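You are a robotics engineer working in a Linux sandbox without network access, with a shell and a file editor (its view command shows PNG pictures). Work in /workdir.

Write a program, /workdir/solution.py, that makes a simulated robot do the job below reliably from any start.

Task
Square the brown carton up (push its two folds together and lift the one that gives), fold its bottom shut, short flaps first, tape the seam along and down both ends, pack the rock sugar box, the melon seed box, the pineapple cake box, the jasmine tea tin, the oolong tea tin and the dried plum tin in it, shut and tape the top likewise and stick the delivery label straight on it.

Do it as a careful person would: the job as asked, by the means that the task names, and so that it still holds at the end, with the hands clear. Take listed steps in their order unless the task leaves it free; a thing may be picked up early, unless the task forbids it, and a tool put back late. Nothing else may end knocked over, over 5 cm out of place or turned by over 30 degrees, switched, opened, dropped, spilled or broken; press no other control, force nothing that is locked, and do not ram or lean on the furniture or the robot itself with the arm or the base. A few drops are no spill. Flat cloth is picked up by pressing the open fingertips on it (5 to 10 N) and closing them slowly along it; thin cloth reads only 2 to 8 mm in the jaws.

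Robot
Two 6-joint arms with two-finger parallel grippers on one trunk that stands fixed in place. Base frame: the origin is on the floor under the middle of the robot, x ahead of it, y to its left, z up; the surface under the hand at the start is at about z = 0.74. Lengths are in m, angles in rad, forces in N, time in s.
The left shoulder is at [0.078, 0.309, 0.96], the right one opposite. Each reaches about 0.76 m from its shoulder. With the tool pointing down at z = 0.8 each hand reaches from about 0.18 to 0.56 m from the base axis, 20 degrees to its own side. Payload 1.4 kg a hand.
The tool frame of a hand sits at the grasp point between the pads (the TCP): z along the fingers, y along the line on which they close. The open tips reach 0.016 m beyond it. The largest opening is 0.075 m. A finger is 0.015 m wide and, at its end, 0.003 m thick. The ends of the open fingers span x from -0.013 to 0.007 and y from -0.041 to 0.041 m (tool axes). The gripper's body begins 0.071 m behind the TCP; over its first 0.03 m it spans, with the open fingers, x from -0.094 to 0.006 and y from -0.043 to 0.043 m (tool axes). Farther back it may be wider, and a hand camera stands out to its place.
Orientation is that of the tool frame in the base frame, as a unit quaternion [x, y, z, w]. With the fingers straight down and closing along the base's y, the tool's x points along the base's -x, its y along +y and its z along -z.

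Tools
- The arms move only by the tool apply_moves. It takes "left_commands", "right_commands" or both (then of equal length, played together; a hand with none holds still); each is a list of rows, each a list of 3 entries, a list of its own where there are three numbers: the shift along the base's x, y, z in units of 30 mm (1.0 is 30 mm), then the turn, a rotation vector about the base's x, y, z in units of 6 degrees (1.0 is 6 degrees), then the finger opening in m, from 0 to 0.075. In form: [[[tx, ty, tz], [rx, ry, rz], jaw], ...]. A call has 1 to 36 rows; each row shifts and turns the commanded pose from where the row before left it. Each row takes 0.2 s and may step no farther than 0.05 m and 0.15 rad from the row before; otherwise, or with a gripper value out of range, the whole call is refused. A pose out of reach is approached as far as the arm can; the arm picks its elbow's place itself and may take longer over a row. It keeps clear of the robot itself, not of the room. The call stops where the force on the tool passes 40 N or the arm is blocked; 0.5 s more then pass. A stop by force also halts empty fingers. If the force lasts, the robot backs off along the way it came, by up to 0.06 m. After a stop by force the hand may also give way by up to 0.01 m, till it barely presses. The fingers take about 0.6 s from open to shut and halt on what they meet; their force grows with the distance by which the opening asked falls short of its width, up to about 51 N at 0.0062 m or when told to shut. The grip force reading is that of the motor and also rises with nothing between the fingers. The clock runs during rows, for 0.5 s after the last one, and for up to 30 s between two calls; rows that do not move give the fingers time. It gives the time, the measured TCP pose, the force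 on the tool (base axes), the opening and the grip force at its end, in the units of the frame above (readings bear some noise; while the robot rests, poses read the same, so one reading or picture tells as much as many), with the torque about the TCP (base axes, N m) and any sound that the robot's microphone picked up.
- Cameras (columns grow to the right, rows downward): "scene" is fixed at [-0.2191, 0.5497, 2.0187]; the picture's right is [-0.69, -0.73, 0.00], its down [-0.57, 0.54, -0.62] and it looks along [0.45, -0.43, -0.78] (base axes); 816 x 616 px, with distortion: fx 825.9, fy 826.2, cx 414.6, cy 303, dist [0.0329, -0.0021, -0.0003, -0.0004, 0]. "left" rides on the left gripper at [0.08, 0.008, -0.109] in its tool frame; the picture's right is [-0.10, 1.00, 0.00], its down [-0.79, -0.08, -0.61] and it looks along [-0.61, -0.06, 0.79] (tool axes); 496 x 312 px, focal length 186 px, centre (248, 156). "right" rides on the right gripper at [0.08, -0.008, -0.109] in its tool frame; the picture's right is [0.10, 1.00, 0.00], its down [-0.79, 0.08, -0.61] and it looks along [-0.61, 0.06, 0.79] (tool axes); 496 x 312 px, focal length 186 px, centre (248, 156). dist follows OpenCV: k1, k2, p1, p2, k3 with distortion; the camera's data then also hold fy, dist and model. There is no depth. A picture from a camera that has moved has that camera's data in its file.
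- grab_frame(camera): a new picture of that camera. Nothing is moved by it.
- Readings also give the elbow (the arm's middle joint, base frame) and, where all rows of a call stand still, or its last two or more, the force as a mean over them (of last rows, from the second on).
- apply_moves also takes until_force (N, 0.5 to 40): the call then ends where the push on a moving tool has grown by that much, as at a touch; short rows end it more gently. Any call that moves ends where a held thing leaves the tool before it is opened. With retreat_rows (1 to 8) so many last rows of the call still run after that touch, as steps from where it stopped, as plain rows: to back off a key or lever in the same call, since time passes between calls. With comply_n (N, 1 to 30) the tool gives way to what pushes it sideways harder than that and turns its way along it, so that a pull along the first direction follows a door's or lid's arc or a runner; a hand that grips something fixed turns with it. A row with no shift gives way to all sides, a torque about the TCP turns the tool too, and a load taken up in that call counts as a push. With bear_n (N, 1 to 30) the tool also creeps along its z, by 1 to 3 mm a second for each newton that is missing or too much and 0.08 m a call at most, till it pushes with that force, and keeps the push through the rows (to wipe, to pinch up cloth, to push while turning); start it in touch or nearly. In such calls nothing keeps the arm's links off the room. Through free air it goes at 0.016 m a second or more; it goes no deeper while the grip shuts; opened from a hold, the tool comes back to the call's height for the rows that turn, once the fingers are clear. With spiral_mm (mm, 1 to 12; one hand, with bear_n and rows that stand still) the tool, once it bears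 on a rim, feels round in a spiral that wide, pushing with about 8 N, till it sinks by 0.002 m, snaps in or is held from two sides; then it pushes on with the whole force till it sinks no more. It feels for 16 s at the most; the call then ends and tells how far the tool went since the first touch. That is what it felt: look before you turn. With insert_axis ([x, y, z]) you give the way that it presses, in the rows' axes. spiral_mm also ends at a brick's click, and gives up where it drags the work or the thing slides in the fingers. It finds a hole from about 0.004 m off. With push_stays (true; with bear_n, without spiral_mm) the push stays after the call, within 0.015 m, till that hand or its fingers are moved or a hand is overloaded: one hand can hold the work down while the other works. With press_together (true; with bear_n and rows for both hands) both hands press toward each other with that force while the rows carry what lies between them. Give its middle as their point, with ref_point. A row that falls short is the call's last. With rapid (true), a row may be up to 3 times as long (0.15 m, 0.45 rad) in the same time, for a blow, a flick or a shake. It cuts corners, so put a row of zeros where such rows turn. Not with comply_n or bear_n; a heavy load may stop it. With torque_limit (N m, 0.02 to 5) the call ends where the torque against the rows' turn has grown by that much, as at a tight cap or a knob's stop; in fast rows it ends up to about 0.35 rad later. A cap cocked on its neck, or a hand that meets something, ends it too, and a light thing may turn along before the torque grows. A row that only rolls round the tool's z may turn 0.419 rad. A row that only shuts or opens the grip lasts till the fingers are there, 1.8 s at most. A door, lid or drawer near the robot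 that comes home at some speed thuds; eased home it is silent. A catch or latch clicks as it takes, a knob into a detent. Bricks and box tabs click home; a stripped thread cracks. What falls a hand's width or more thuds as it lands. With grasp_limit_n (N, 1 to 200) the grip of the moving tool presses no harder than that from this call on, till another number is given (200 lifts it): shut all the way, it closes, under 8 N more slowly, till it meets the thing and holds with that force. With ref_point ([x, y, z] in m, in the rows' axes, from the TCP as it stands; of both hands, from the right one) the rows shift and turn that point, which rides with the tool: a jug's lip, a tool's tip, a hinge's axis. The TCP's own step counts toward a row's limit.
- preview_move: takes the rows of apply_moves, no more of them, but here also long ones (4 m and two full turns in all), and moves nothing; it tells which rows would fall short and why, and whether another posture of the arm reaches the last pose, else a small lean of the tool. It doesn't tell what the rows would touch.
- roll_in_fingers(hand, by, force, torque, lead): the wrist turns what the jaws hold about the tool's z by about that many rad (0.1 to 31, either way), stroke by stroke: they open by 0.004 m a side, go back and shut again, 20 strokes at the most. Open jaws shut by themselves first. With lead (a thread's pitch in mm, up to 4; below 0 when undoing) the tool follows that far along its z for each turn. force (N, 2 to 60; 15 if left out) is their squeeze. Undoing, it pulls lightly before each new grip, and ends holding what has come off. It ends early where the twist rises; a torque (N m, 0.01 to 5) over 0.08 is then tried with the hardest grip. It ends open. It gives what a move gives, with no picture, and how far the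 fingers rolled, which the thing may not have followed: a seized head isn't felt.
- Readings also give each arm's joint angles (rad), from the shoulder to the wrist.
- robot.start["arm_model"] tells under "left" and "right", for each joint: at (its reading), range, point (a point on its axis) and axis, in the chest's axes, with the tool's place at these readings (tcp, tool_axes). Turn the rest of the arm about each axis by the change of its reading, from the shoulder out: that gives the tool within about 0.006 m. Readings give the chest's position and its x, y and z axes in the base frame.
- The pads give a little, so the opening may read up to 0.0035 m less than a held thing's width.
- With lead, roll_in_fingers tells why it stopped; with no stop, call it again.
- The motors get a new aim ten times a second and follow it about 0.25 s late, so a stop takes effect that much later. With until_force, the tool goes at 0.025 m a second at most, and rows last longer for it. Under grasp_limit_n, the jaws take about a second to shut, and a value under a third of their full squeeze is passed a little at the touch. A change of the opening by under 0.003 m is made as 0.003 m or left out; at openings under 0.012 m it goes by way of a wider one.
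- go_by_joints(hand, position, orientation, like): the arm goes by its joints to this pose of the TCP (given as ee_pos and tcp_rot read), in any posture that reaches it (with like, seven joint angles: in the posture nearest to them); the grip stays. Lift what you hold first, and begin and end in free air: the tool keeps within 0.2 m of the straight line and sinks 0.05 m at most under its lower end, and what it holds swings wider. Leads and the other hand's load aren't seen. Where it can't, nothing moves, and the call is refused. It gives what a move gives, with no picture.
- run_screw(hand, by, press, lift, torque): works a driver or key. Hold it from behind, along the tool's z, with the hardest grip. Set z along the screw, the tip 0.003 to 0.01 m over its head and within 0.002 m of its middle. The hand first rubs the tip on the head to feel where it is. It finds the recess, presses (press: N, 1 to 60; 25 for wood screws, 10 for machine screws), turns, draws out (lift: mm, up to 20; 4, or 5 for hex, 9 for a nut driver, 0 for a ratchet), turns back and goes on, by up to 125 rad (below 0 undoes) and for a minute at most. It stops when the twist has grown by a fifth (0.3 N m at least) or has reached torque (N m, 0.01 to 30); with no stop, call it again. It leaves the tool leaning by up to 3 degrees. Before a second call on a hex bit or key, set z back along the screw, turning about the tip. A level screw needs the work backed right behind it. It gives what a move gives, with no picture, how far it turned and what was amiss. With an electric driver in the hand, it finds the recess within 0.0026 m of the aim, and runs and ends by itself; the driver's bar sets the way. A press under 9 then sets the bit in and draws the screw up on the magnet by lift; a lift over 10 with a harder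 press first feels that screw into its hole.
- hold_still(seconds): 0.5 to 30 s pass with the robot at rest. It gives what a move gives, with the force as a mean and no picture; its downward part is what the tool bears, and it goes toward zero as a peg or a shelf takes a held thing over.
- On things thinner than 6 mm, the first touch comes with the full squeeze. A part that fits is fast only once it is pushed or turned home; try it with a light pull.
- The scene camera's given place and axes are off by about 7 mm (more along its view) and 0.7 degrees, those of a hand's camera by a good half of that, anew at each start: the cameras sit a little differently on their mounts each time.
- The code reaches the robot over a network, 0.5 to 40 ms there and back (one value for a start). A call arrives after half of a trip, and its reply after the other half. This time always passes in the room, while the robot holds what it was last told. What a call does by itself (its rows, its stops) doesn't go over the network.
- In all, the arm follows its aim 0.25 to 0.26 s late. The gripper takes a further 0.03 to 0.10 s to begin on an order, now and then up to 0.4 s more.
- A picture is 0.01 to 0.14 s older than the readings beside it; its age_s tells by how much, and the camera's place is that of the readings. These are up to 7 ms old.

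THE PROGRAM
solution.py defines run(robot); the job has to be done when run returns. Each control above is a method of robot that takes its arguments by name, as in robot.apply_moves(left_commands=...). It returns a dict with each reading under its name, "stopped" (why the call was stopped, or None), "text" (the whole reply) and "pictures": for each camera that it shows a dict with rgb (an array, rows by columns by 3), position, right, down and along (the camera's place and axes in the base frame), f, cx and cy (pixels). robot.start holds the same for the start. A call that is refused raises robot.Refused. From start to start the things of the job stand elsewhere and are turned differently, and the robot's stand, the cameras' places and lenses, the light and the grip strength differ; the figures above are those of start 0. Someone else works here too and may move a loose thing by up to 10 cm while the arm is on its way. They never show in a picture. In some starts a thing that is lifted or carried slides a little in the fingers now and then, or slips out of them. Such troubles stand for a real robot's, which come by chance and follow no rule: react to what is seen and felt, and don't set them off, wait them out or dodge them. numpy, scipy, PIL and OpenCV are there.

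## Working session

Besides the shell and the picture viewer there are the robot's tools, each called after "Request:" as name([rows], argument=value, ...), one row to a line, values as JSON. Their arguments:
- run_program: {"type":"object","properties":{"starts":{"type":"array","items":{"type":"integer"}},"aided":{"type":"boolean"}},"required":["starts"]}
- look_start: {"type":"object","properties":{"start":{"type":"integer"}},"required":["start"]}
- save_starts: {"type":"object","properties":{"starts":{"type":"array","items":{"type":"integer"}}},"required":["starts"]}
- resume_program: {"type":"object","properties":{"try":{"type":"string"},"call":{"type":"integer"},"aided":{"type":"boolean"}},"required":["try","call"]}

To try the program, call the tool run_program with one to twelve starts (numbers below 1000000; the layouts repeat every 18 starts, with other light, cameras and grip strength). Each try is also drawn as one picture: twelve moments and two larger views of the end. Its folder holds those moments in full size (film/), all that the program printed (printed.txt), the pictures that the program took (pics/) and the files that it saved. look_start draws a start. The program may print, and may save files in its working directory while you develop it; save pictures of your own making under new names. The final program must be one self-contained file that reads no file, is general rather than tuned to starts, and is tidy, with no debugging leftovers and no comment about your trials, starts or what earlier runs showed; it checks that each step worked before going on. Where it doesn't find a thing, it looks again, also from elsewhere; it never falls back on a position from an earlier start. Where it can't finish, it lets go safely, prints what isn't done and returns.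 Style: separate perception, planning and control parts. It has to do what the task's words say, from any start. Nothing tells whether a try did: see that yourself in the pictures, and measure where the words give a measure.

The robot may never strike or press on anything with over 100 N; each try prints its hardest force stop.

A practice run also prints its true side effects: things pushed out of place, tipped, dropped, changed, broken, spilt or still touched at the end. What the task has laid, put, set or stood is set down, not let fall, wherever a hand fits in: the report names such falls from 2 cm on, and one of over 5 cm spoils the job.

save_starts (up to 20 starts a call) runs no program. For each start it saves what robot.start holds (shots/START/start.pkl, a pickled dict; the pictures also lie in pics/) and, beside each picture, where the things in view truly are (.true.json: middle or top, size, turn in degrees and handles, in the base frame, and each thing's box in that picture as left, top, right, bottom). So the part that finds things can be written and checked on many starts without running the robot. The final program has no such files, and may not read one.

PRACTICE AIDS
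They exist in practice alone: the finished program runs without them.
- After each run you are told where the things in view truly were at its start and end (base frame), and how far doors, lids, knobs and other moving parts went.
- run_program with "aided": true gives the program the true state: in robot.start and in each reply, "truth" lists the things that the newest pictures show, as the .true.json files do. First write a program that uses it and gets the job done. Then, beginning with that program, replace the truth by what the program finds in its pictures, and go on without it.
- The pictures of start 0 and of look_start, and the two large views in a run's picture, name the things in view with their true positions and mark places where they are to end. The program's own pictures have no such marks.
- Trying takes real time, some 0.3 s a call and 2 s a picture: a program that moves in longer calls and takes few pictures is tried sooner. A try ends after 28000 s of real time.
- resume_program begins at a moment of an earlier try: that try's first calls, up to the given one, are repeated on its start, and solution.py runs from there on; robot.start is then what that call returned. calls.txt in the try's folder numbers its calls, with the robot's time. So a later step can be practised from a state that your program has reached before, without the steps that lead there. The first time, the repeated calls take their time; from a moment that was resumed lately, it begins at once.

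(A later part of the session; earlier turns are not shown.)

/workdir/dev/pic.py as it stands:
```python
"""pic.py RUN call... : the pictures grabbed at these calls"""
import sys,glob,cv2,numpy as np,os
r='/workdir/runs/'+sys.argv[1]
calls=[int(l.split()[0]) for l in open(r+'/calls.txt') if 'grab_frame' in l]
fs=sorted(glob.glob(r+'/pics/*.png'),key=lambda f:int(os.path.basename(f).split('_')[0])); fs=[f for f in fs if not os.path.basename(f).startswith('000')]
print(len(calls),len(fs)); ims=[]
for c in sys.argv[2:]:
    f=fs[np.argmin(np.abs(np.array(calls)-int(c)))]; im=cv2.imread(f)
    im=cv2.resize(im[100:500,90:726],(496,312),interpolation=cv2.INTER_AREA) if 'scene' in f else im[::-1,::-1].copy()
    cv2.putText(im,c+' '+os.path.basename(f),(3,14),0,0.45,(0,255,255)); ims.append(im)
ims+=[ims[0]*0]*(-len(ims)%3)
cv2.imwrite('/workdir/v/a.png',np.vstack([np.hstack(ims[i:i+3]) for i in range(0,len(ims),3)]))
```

View /workdir/v/a.png

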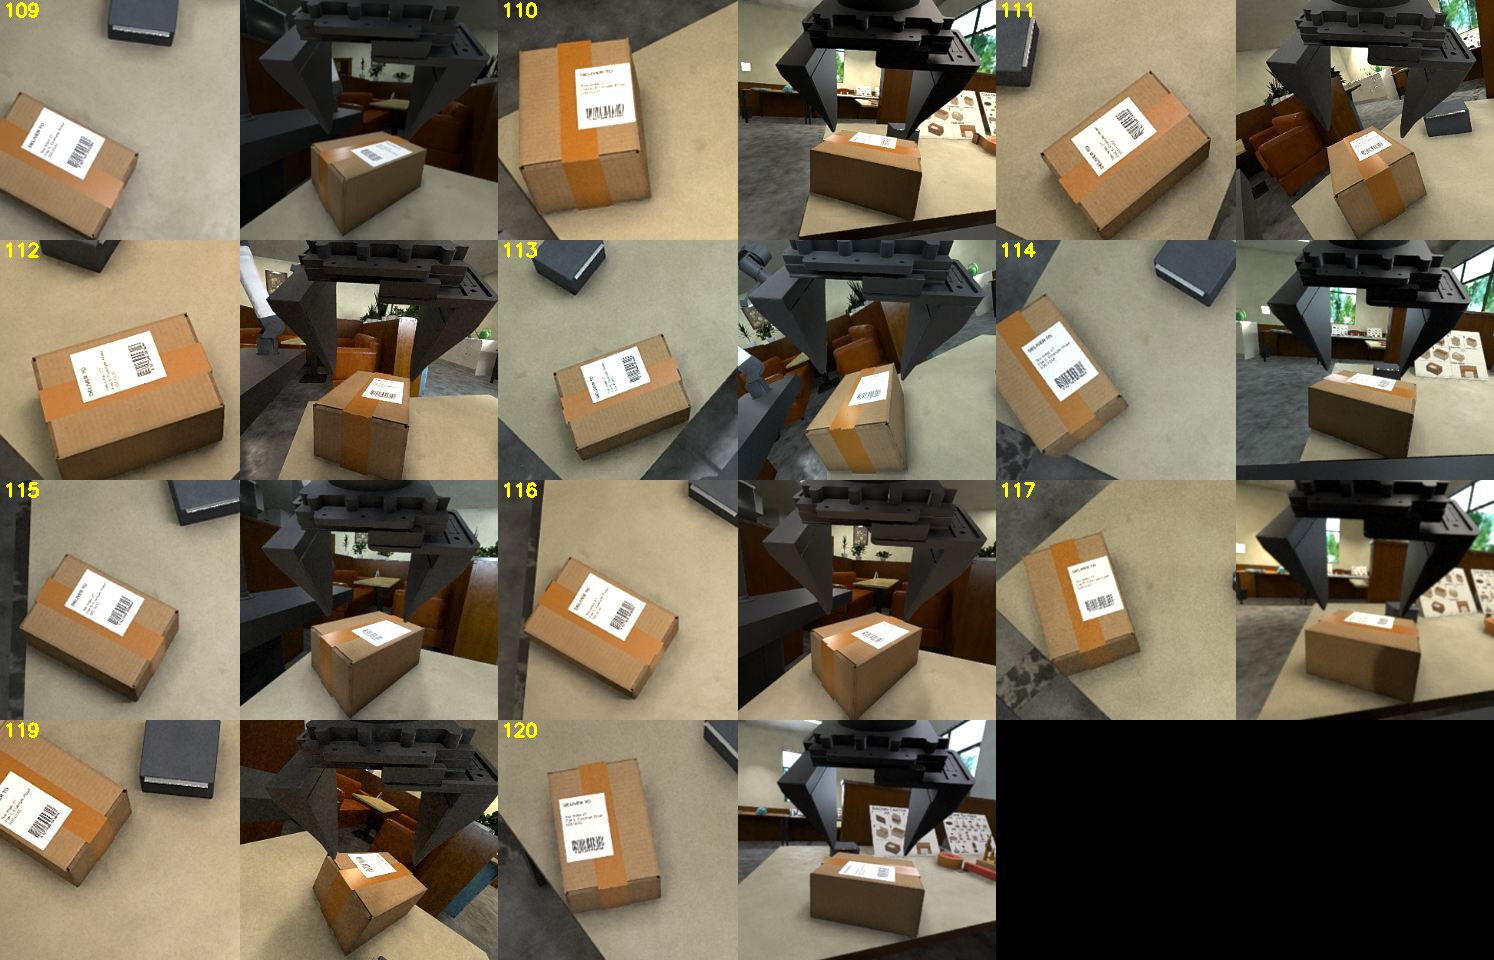

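View /workdir/runs/133_start118/film.png

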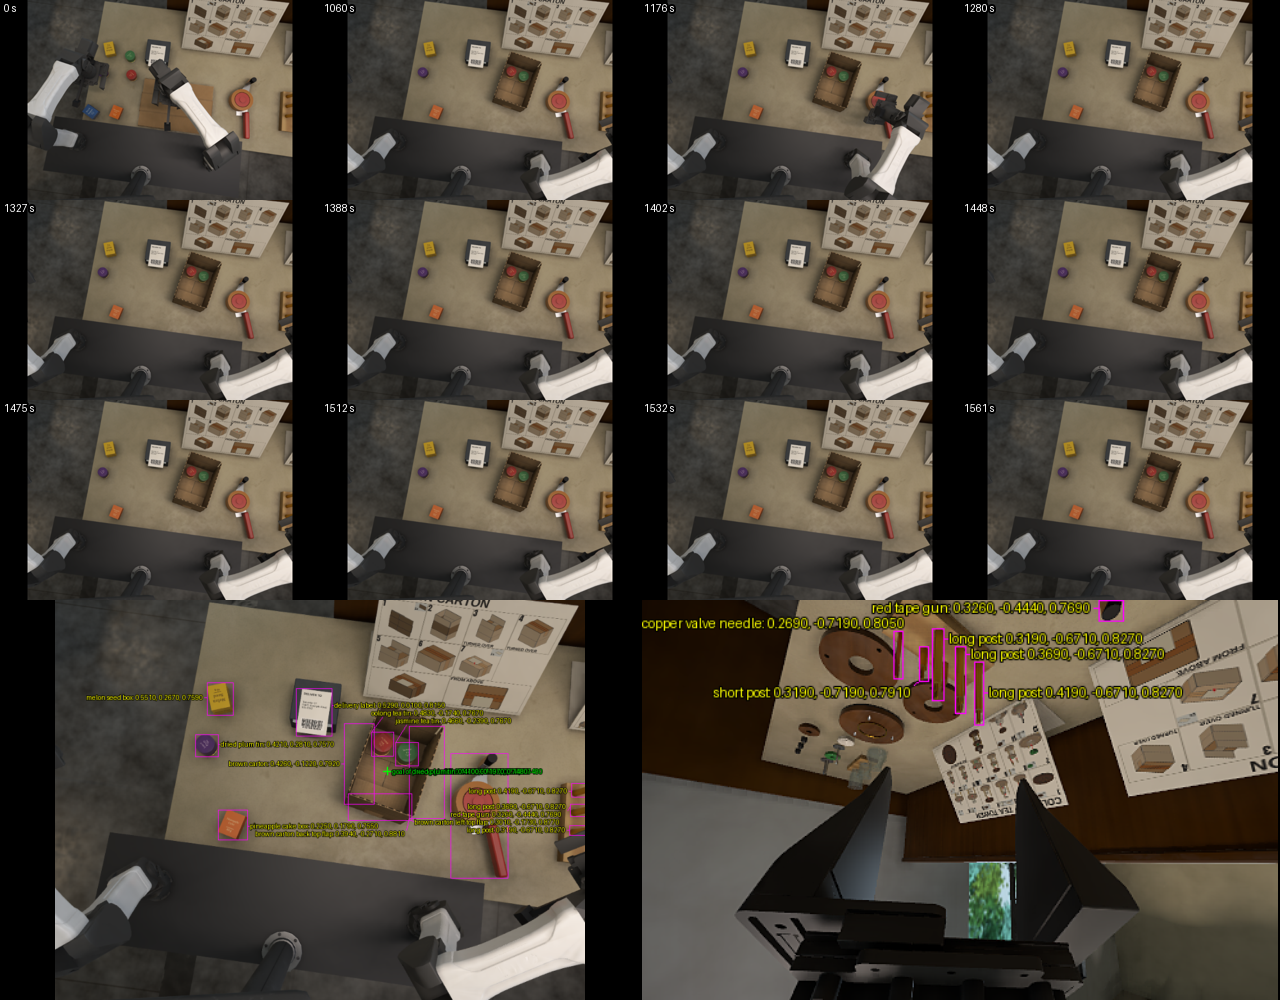

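```bash
cd /workdir; awk '$2>930 && $2<1075 {printf "%s:%s%s ", $1,$2,($4=="grab_frame"?"G":"")}' runs/133_start118/calls.txt; echo; cat src/f5_goods.py | sed -n 1,75p; sed -n 150,231p src/g_control.py
```

```text
396:931.1 397:931.1G 398:931.1G 399:932.4 400:933.1 401:933.9 402:935.0 403:935.7 404:936.5 405:937.2 406:937.9 407:939.3 408:940.2 409:941.9 410:942.9 411:946.0 412:946.8 413:947.7 414:950.9 415:950.9G 416:951.1G 417:951.1G 418:951.3G 419:957.0 420:957.0G 421:963.5 422:963.5G 423:963.8G 424:965.1G 425:970.2 426:970.3G 427:977.0 428:980.6 429:980.7G 430:980.7G 431:984.4 432:984.4G 433:984.6G 434:984.6G 435:984.8G 436:990.5 437:990.6G 438:996.9 439:997.0G 440:997.2G 441:998.6G 442:1003.8 443:1003.8G 444:1010.5 445:1013.8 446:1013.8G 447:1013.9G 448:1017.2 449:1017.2G 450:1023.0 451:1023.0G 452:1029.1 453:1029.1G 454:1029.4G 455:1030.5G 456:1035.7 457:1035.7G 458:1038.2 459:1039.1 460:1040.1 461:1045.0 462:1045.0G 463:1045.2G 464:1045.3G 465:1045.4G 466:1051.2 467:1051.2G 468:1057.7 469:1057.8G 470:1058.0G 471:1059.9G 472:1065.1 473:1065.1G 474:1072.0 
# ======================================================================================
# Planning: the goods
# ======================================================================================

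FLOOR = TABLE + 2 * BOARD + 0.001           # of the taped carton
GOOD_WEIGHT = 0.6
PADS = vec(-0.003, 0, 0.006)                # where the fingers hold a good, in the tool frame


@dataclass
class Slot:
    """A place in the carton, the pitch at which a hand fits there, and the earlier slot that it stands on.

    The kinds tell, best first, whether tins (True) or boxes (False) are to go there; room is for their height.
    """
    along: float
    side: int
    pitch: float
    kinds: tuple
    room: float
    below: int = None


# The left end stays empty, so that its flap can be bent in far enough to stay down.
SLOTS = [*(Slot(0.072, side, 42, ({True}, {False}), 0.053) for side in (1, -1)),
         *(Slot(0.01, side, 83, ({False}, {True}), 0.09) for side in (1, -1)),
         *(Slot(0.072, side, 42, ({True, False},), 0.053, below) for below, side in enumerate((1, -1)))]


@dataclass
class Carry:
    """How one hand takes a good, sets it down and leaves it, and how the good then stands."""
    hand: str
    good: Good
    taking: list
    setting: list
    leaving: list
    result: Good
    packs: bool = False


def width_across(good, grasp):
    return good.size[int(abs(grasp.R[:, 1] @ heading(good.yaw)) < 0.7)]


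def grasps(good, pitches, spins=(90, 270)):
    """Ways to take a good by its upper half, each a waypoint above it and one at it.

    At a low pitch the hand's camera comes near the table, and the fingers don't get as deep.
    """
    for spin, pitch in itertools.product(range(0, 360, 15) if good.is_round else spins, pitches):
        R = aim(good.yaw + spin, pitch)
        depth = min(0.011, good.size[2] + (R @ (CAMERA - PADS))[2] - 0.014)
        grasp = Waypoint(good.place + (good.size[2] - depth) * Z - R @ PADS, R)
        grasp.jaw = min(OPEN, width_across(good, grasp) + 0.02 + 0.01 * bool(spin % 90 and not good.is_round))
        if depth > 0.004:
            yield [grasp.shifted(0.06 * Z), grasp]


def held(good, grasp):
    """A good as the load of the hand that has taken it."""
    solid = good.solids()[0].moved(grasp.R.T, -grasp.R.T @ grasp.p)
    corners = solid.middle + solid.shape.corners[::1 + 2 * good.is_round] @ solid.axes.T
    return Load(GOOD_WEIGHT, solid.middle, np.vstack([np.column_stack([corners, 0 * corners[:, 0]]), [*solid.middle, 0.02]]))


def lowered(load, R, point, level):
    """The waypoint with the pads over a point and the load's lowest corner at a level."""
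    return Waypoint(at_height(point - R @ PADS, level - (load.balls[:-1, :3] @ R[2]).min()), R)


def into_carton(hand, good, taking, carton, slot, level, flip):
    """The hand is almost as wide as the carton: it goes in along the middle, then leans to one side."""
    load, jaw = held(good, taking[-1]), width_across(good, taking[-1]) + 0.006
    R = aim(carton.yaw + flip, slot.pitch)
                step = 1 - t
                while True:
                    command = self._command_for(hand, Waypoint(*self.arm[hand].pose(a + (b - a) * (t + step)), jaw))
                    if max(self._rows_needed(last, command, speed), np.abs(b - a).max() * step / 0.17) <= 1 or step < 1e-3:
                        break
                    step *= 0.8
                path.append(command)
                last, t = command, t + step + 1e-9
        self._play({hand: path})

    def settle(self, goals, level=False):
        """Take out what friction leaves of the hands' errors; hands that slide a thing keep their pressure on it."""
        for _ in range(3 + level):
            shifts = {hand: goal.p - self.pose(hand)[0] for hand, goal in goals.items()}
            spins = {hand: to_rotvec(goal.R @ self.pose(hand)[1].T) for hand, goal in goals.items()}
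            if level:
                spread = unit(goals[LEFT].p - goals[RIGHT].p) if len(goals) == 2 else NONE
                squeeze = sum(SIDE[hand] * shifts[hand] for hand in goals) @ spread / 2 * spread
                shifts = {hand: at_height(shifts[hand] - SIDE[hand] * squeeze, 0) for hand in goals}
                spins = {hand: spins[hand] * Z * (len(goals) == 1) for hand in goals}
            shift, spin = (max(map(norm, errors.values())) for errors in (shifts, spins))
            if shift < 0.002 + 0.001 * level and spin < 0.02 or shift > 0.03 or spin > 0.13:
                return
            commands = {hand: [(p + 0.8 * shifts[hand], from_rotvec(0.8 * spins[hand]) @ R, jaw)]
                        for hand, (p, R, jaw) in self.command.items() if hand in goals}
            for hand, ((p, R, _),) in commands.items():
                q = ideal_joints(hand, p, R)[0]
                if (q < LEAST_AIMS).any() or (q > JOINT_MAX).any():
                    return
            self._play(commands)

    def limit_grip(self, hand, force=FULL_GRIP):
        if force != self.grip_limit[hand]:
            self._call('apply_moves', grasp_limit_n=force, **{hand + '_commands': [[[0, 0, 0], [0, 0, 0], self.command[hand][2]]]})
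            self.grip_limit[hand] = force

    def grip(self, hand, jaw):
        """Open or shut the fingers where they are; returns the opening reached."""
        self._play({hand: [(*self.command[hand][:2], jaw)] * 3})
        return self.width(hand)

    def relax(self, *hands):
        """Stop pushing, without moving."""
        self.follow(0.15, 2, **{hand: [self.here(hand)] for hand in hands})

    def wait(self, seconds):
        self._call('hold_still', seconds=seconds)


class Eyes:
    """Takes pictures, balances their colours and marks where the robot stands in them."""

    def __init__(self, arms):
        self.arms = arms
        self.calibration = Calibration()
        self.gains = {camera: [] for camera in (LEFT, RIGHT, SCENE)}

    def adopt(self, calibration):
        self.calibration, self.arms.arm = calibration, calibration.arm

    def shoot(self, camera):
        arms = self.arms
        shot = Shot(camera, View.of(arms.picture(camera)), None if camera == SCENE else arms.joints(camera))
        view = self.calibration.view(shot)
        for hand in SIDE:
            if hand == camera:
                view.hide_own_hand(*arms.pose(hand), arms.width(hand))
            else:
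                view.hide_balls(arms.balls(hand))
        for part in (HEAD, MAST, TRUNK):
            view.hide(part.corners(), 4)
        gains = table_gains(view)
        if gains is not None and len(self.gains[camera]) < 9:
            self.gains[camera].append(gains)
        if self.gains[camera]:
            view.rgb *= np.median(self.gains[camera], axis=0)
        return shot

    def look(self, camera):
        return self.calibration.view(self.shoot(camera))
```

```bash
cd /workdir; python3 dev/pic.py 133_start118 397 398 415 416 420 423; sed -n '399,414p' runs/133_start118/calls.txt | cut -c1-200 | head -3; sed -n 1,100p src/g_control.py
```

```text
257 257
399 932.4 s apply_moves
400 933.1 s apply_moves
401 933.9 s apply_moves
# ======================================================================================
# Control
# ======================================================================================

FULL_GRIP = 200     # this limit lifts the limit on the grip
LEAST_AIMS = JOINT_MIN + vec(0.01, 0.01, 0.3, 0.01, 0.01, 0.01)     # the elbow is never quite stretched


class Slipped(Trouble):
    """A held thing has left the fingers."""


class FellShort(Trouble):
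    """An arm could not take a pose that it was told to."""


class Blocked(Trouble):
    """An arm has stayed too far behind its command."""


class Arms:
    """Moves the two arms through waypoints and keeps the newest readings."""

    def __init__(self, robot):
        self.robot = robot
        self.reply = robot.start
        self.arm = {hand: Arm(hand) for hand in SIDE}
        self.load = {hand: None for hand in SIDE}
        self.command = {hand: (*self.read_pose(hand), self.width(hand)) for hand in SIDE}
        self.grip_limit = dict.fromkeys(SIDE, FULL_GRIP)
        self.sounds = []

    # ---- readings

    def read_pose(self, hand):
        return vec(*self.reply[hand + '_ee_pos']), Rotation.from_quat(self.reply[hand + '_tcp_rot']).as_matrix()

    def pose(self, hand):
        return self.arm[hand].pose(self.joints(hand))

    def tip(self, hand):
        p, R = self.pose(hand)
        return p + R @ TIP

    def joints(self, hand):
        return np.delete(vec(*self.reply[hand + '_joint angles']), 2)

    def width(self, hand):
        return self.reply[hand + '_width']

    def force(self, hand):
        """The force that the tool exerts, beyond carrying its load."""
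        felt = vec(*self.reply.get(hand + '_mean force', self.reply[hand + '_ft_force']))
        return -felt - (self.load[hand].weight * Z if self.load[hand] else 0)

    def balls(self, hand):
        return self.arm[hand].balls(self.joints(hand), self.width(hand), self.load[hand])

    def here(self, hand, **changes):
        return replace(Waypoint(*self.pose(hand), self.command[hand][2]), **changes)

    def picture(self, camera):
        reply = self.robot.grab_frame(camera=camera)
        self.reply = {**self.reply, **reply}
        return reply['pictures'][camera]

    def heard(self, sound):
        """Whether this sound came since the last time of asking."""
        found = any(sound in line for line in self.sounds)
        self.sounds = [line for line in self.sounds if sound not in line]
        return found

    # ---- rows

    def _call(self, method, **arguments):
        try:
            self.reply = getattr(self.robot, method)(**arguments)
        except self.robot.Refused as refusal:
            raise Trouble(f'move refused: {refusal}') from None
        self.sounds += [line for line in self.reply['text'].split('\n') if 'heard' in line]
        return self.reply

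    def _play(self, paths):
        """Send commanded poses (p, R, jaw), one a row; the shorter path waits at its end."""
        length = max(map(len, paths.values()))
        paths = {hand: path + path[-1:] * (length - len(path)) for hand, path in paths.items()}
        for first in range(0, length, 36):
            commands = {}
            for hand, path in paths.items():
                part = [self.command[hand]] + path[first:first + 36]
                commands[hand + '_commands'] = [
                    [((b[0] - a[0]) / 0.03).tolist(), (np.degrees(to_rotvec(b[1] @ a[1].T)) / 6).tolist(),
                     float(np.clip(b[2], 0, OPEN))] for a, b in zip(part, part[1:])]
            reply = self._call('apply_moves', **commands)
            for hand, path in paths.items():
                self.command[hand] = path[min(first + 36, length) - 1]
            if reply['stopped']:
                self.command = {hand: (*self.read_pose(hand), self.command[hand][2]) for hand in SIDE}
                why = reply['stopped'].split(';')[0]
                raise (Slipped if 'left the tool' in why else Blocked if 'was blocked' in why else Trouble)(why)
```

View /workdir/v/a.png

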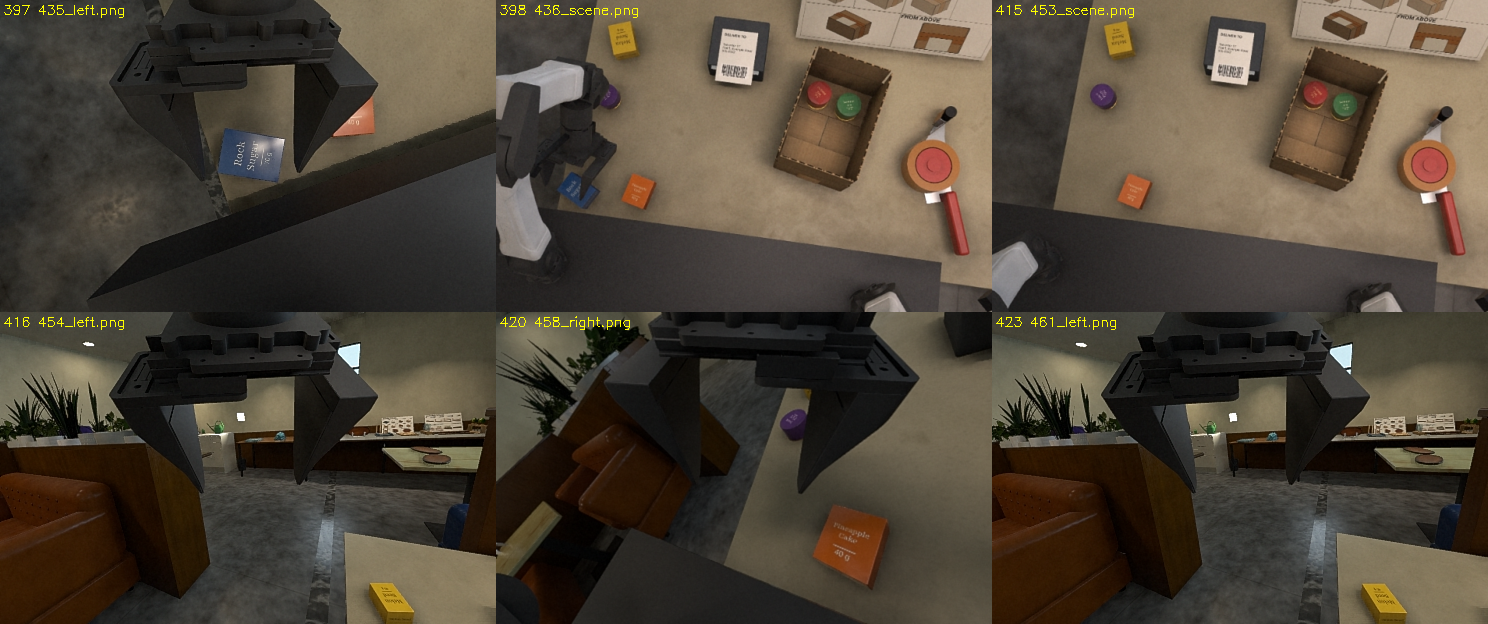

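```bash
cd /workdir; sed -n 75,163p src/f5_goods.py; ls runs/*_start{10,28,46,64,82,100}/[45].pkl 2>/dev/null
```

```text
    R = aim(carton.yaw + flip, slot.pitch)
    leaning = R @ turn(X, -15 * slot.side * cos(flip))
    down = [lowered(load, R, carton.point(slot.along), carton.top()[2] + FLAP + 0.025),
            lowered(load, R, carton.point(slot.along), level + 0.055),
            lowered(load, leaning, carton.point(slot.along, 0.028 * slot.side), level + 0.046),
            lowered(load, leaning, carton.point(slot.along, 0.032 * slot.side), level)]
    out = [down[3], down[3].shifted(0.03 * Z - 0.008 * slot.side * carton.across), down[1], down[0]]
    result = replace(good, place=at_height(carton.point(slot.along, 0.038 * slot.side), level), yaw=carton.yaw + 90)
    return Carry(hand, good, taking, down, [replace(w, jaw=jaw) for w in out], result, True)


def entering(carton, slot, level):
    """Ways for a hand to get in and out of a slot, with a tin as a sample."""
    sample = replace(GOODS[3], place=carton.place)
    for hand, flip in itertools.product((RIGHT, LEFT), (0, 180) if slot.pitch > 80 else (0,)):
        carry = into_carton(hand, sample, next(grasps(sample, [slot.pitch])), carton, slot, level, flip)
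        yield [reach(hand, waypoint) for waypoint in carry.leaving]


def onto_table(hand, good, taking, result):
    down = [replace(riding(w, good, result), jaw=0) for w in taking]
    return Carry(hand, good, taking, down, [replace(w, jaw=taking[0].jaw) for w in down[::-1]], result)


def is_handy(space, good, pitch):
    return any(merit(space, taking[::-1], True) > 0.4 for taking in grasps(good, [pitch]))


def carrying(spaces, good, spots, suits):
    """A way to carry a good to the first of the spots where it then stands as suits; None if there is none."""
    if good.is_round:
        good = replace(good, yaw=azimuth(min((good.place - arm_base(hand) for hand in SIDE), key=norm)))
    spins = [side + skew for skew in (0, 14, -14) for side in (90, 270, 0, 180)]
    takings = [(min(0.4, merit(spaces[hand], taking[::-1], True)) - taking[1].jaw, hand, taking) for hand in SIDE
               for taking in grasps(good, (85, 100, 70, 115, 58, 130, 48, 42, 37, 33, 30, 27), spins)]
    least = max(-0.03, max(option[0] for option in takings) - 0.15)
    takings = sorted((option for option in takings if option[0] > least), key=lambda option: -option[0])[:30]
    for spot in spots if takings else ():
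        results = [replace(good, place=spot, yaw=yaw) for yaw in range(0, 360, 30)]
        for result in results * suits(results[0]) if good.is_round else filter(suits, results):
            for rating, hand, taking in takings:
                carry = onto_table(hand, good, taking, result)
                if merit(spaces[hand], carry.leaving, True) > rating:
                    return carry
    return None


class PackingPlanner:
    """Finds the next move toward filling a slot. space(hand, *without) tells what is in a hand's way."""

    def __init__(self, space, carton, slot, level):
        self.space, self.carton, self.slot, self.level = space, carton, slot, level
        self.entries = []
        for legs in entering(carton, slot, level):
            hand, way = next(iter(legs[0].chains)), [w for leg in legs for (w,) in leg.chains.values()]
            if merit(space(hand, *NAMES[3:]), way, True) > 0:
                self.entries.append((hand, 180 * int(way[-1].R[:, 1] @ carton.across < 0)))

    def direct(self, good):
        """The best way to put a good straight into the slot, and its score; None if there is none."""
        top, best = 0.1, None
        for hand, flip in self.entries:
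            space = self.space(hand, good.name)
            for tilt in (0, 7, -7, -13):
                for taking in grasps(good, [self.slot.pitch + tilt]) if top < 0.5 - abs(tilt) / 80 else ():
                    score = min(0.5, merit(space, taking[::-1], True)) - abs(tilt) / 80
                    if score > top:
                        top, best = score, into_carton(hand, good, taking, self.carton, self.slot, self.level, flip)
        return best, top

    def by_way_of(self, good, spots):
        """A way to set a good down on one of the spots, from where it can go straight into the slot."""
        spaces = {hand: self.space(hand, good.name) for hand in SIDE}
        return carrying(spaces, good, spots,
                        lambda result: any(is_handy(spaces[hand], result, self.slot.pitch) for hand, _ in self.entries))


def off_the_work(place):
    """How far a good at a place is outside the part of the table where the carton is worked on."""
    return place[1] - np.interp(place[0], (0.3, 0.37, 0.47, 0.56, 0.62), (0.1, 0.055, 0.055, -0.01, -0.15))


def clearing(spaces, good, spots):
    """A way to set a good down out of the way, and if possible where the right hand can take it for packing."""
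    spots = [spot for spot in spots if off_the_work(spot) > 0.025 and spot[1] > 0.03]
    pitch = SLOTS[0 if good.is_round else 2].pitch
    return (carrying(spaces, good, spots, lambda result: is_handy(spaces[RIGHT], result, pitch))
            or carrying(spaces, good, spots, lambda result: True))

runs/114_start64/4.pkl
runs/114_start64/5.pkl
runs/118_start64/4.pkl
runs/118_start64/5.pkl
runs/120_start64/4.pkl
runs/120_start64/5.pkl
```

```bash
cd /workdir; wc -l src/*.py solution.py
```

```text
   125 src/a_geometry.py
   209 src/b_arm.py
   298 src/c_things.py
   306 src/d_vision.py
   365 src/d_wfind.py
   231 src/e_travel.py
   160 src/f0_plan.py
   227 src/f1_carton.py
   104 src/f2_flaps.py
   266 src/f3_tape.py
   163 src/f5_goods.py
    68 src/f6_label.py
   231 src/g_control.py
   272 src/h_work.py
   103 src/h_work2.py
   174 src/i_setup.py
    37 src/j_pack.py
   101 src/k_job.py
  3440 solution.py
  6880 total
```

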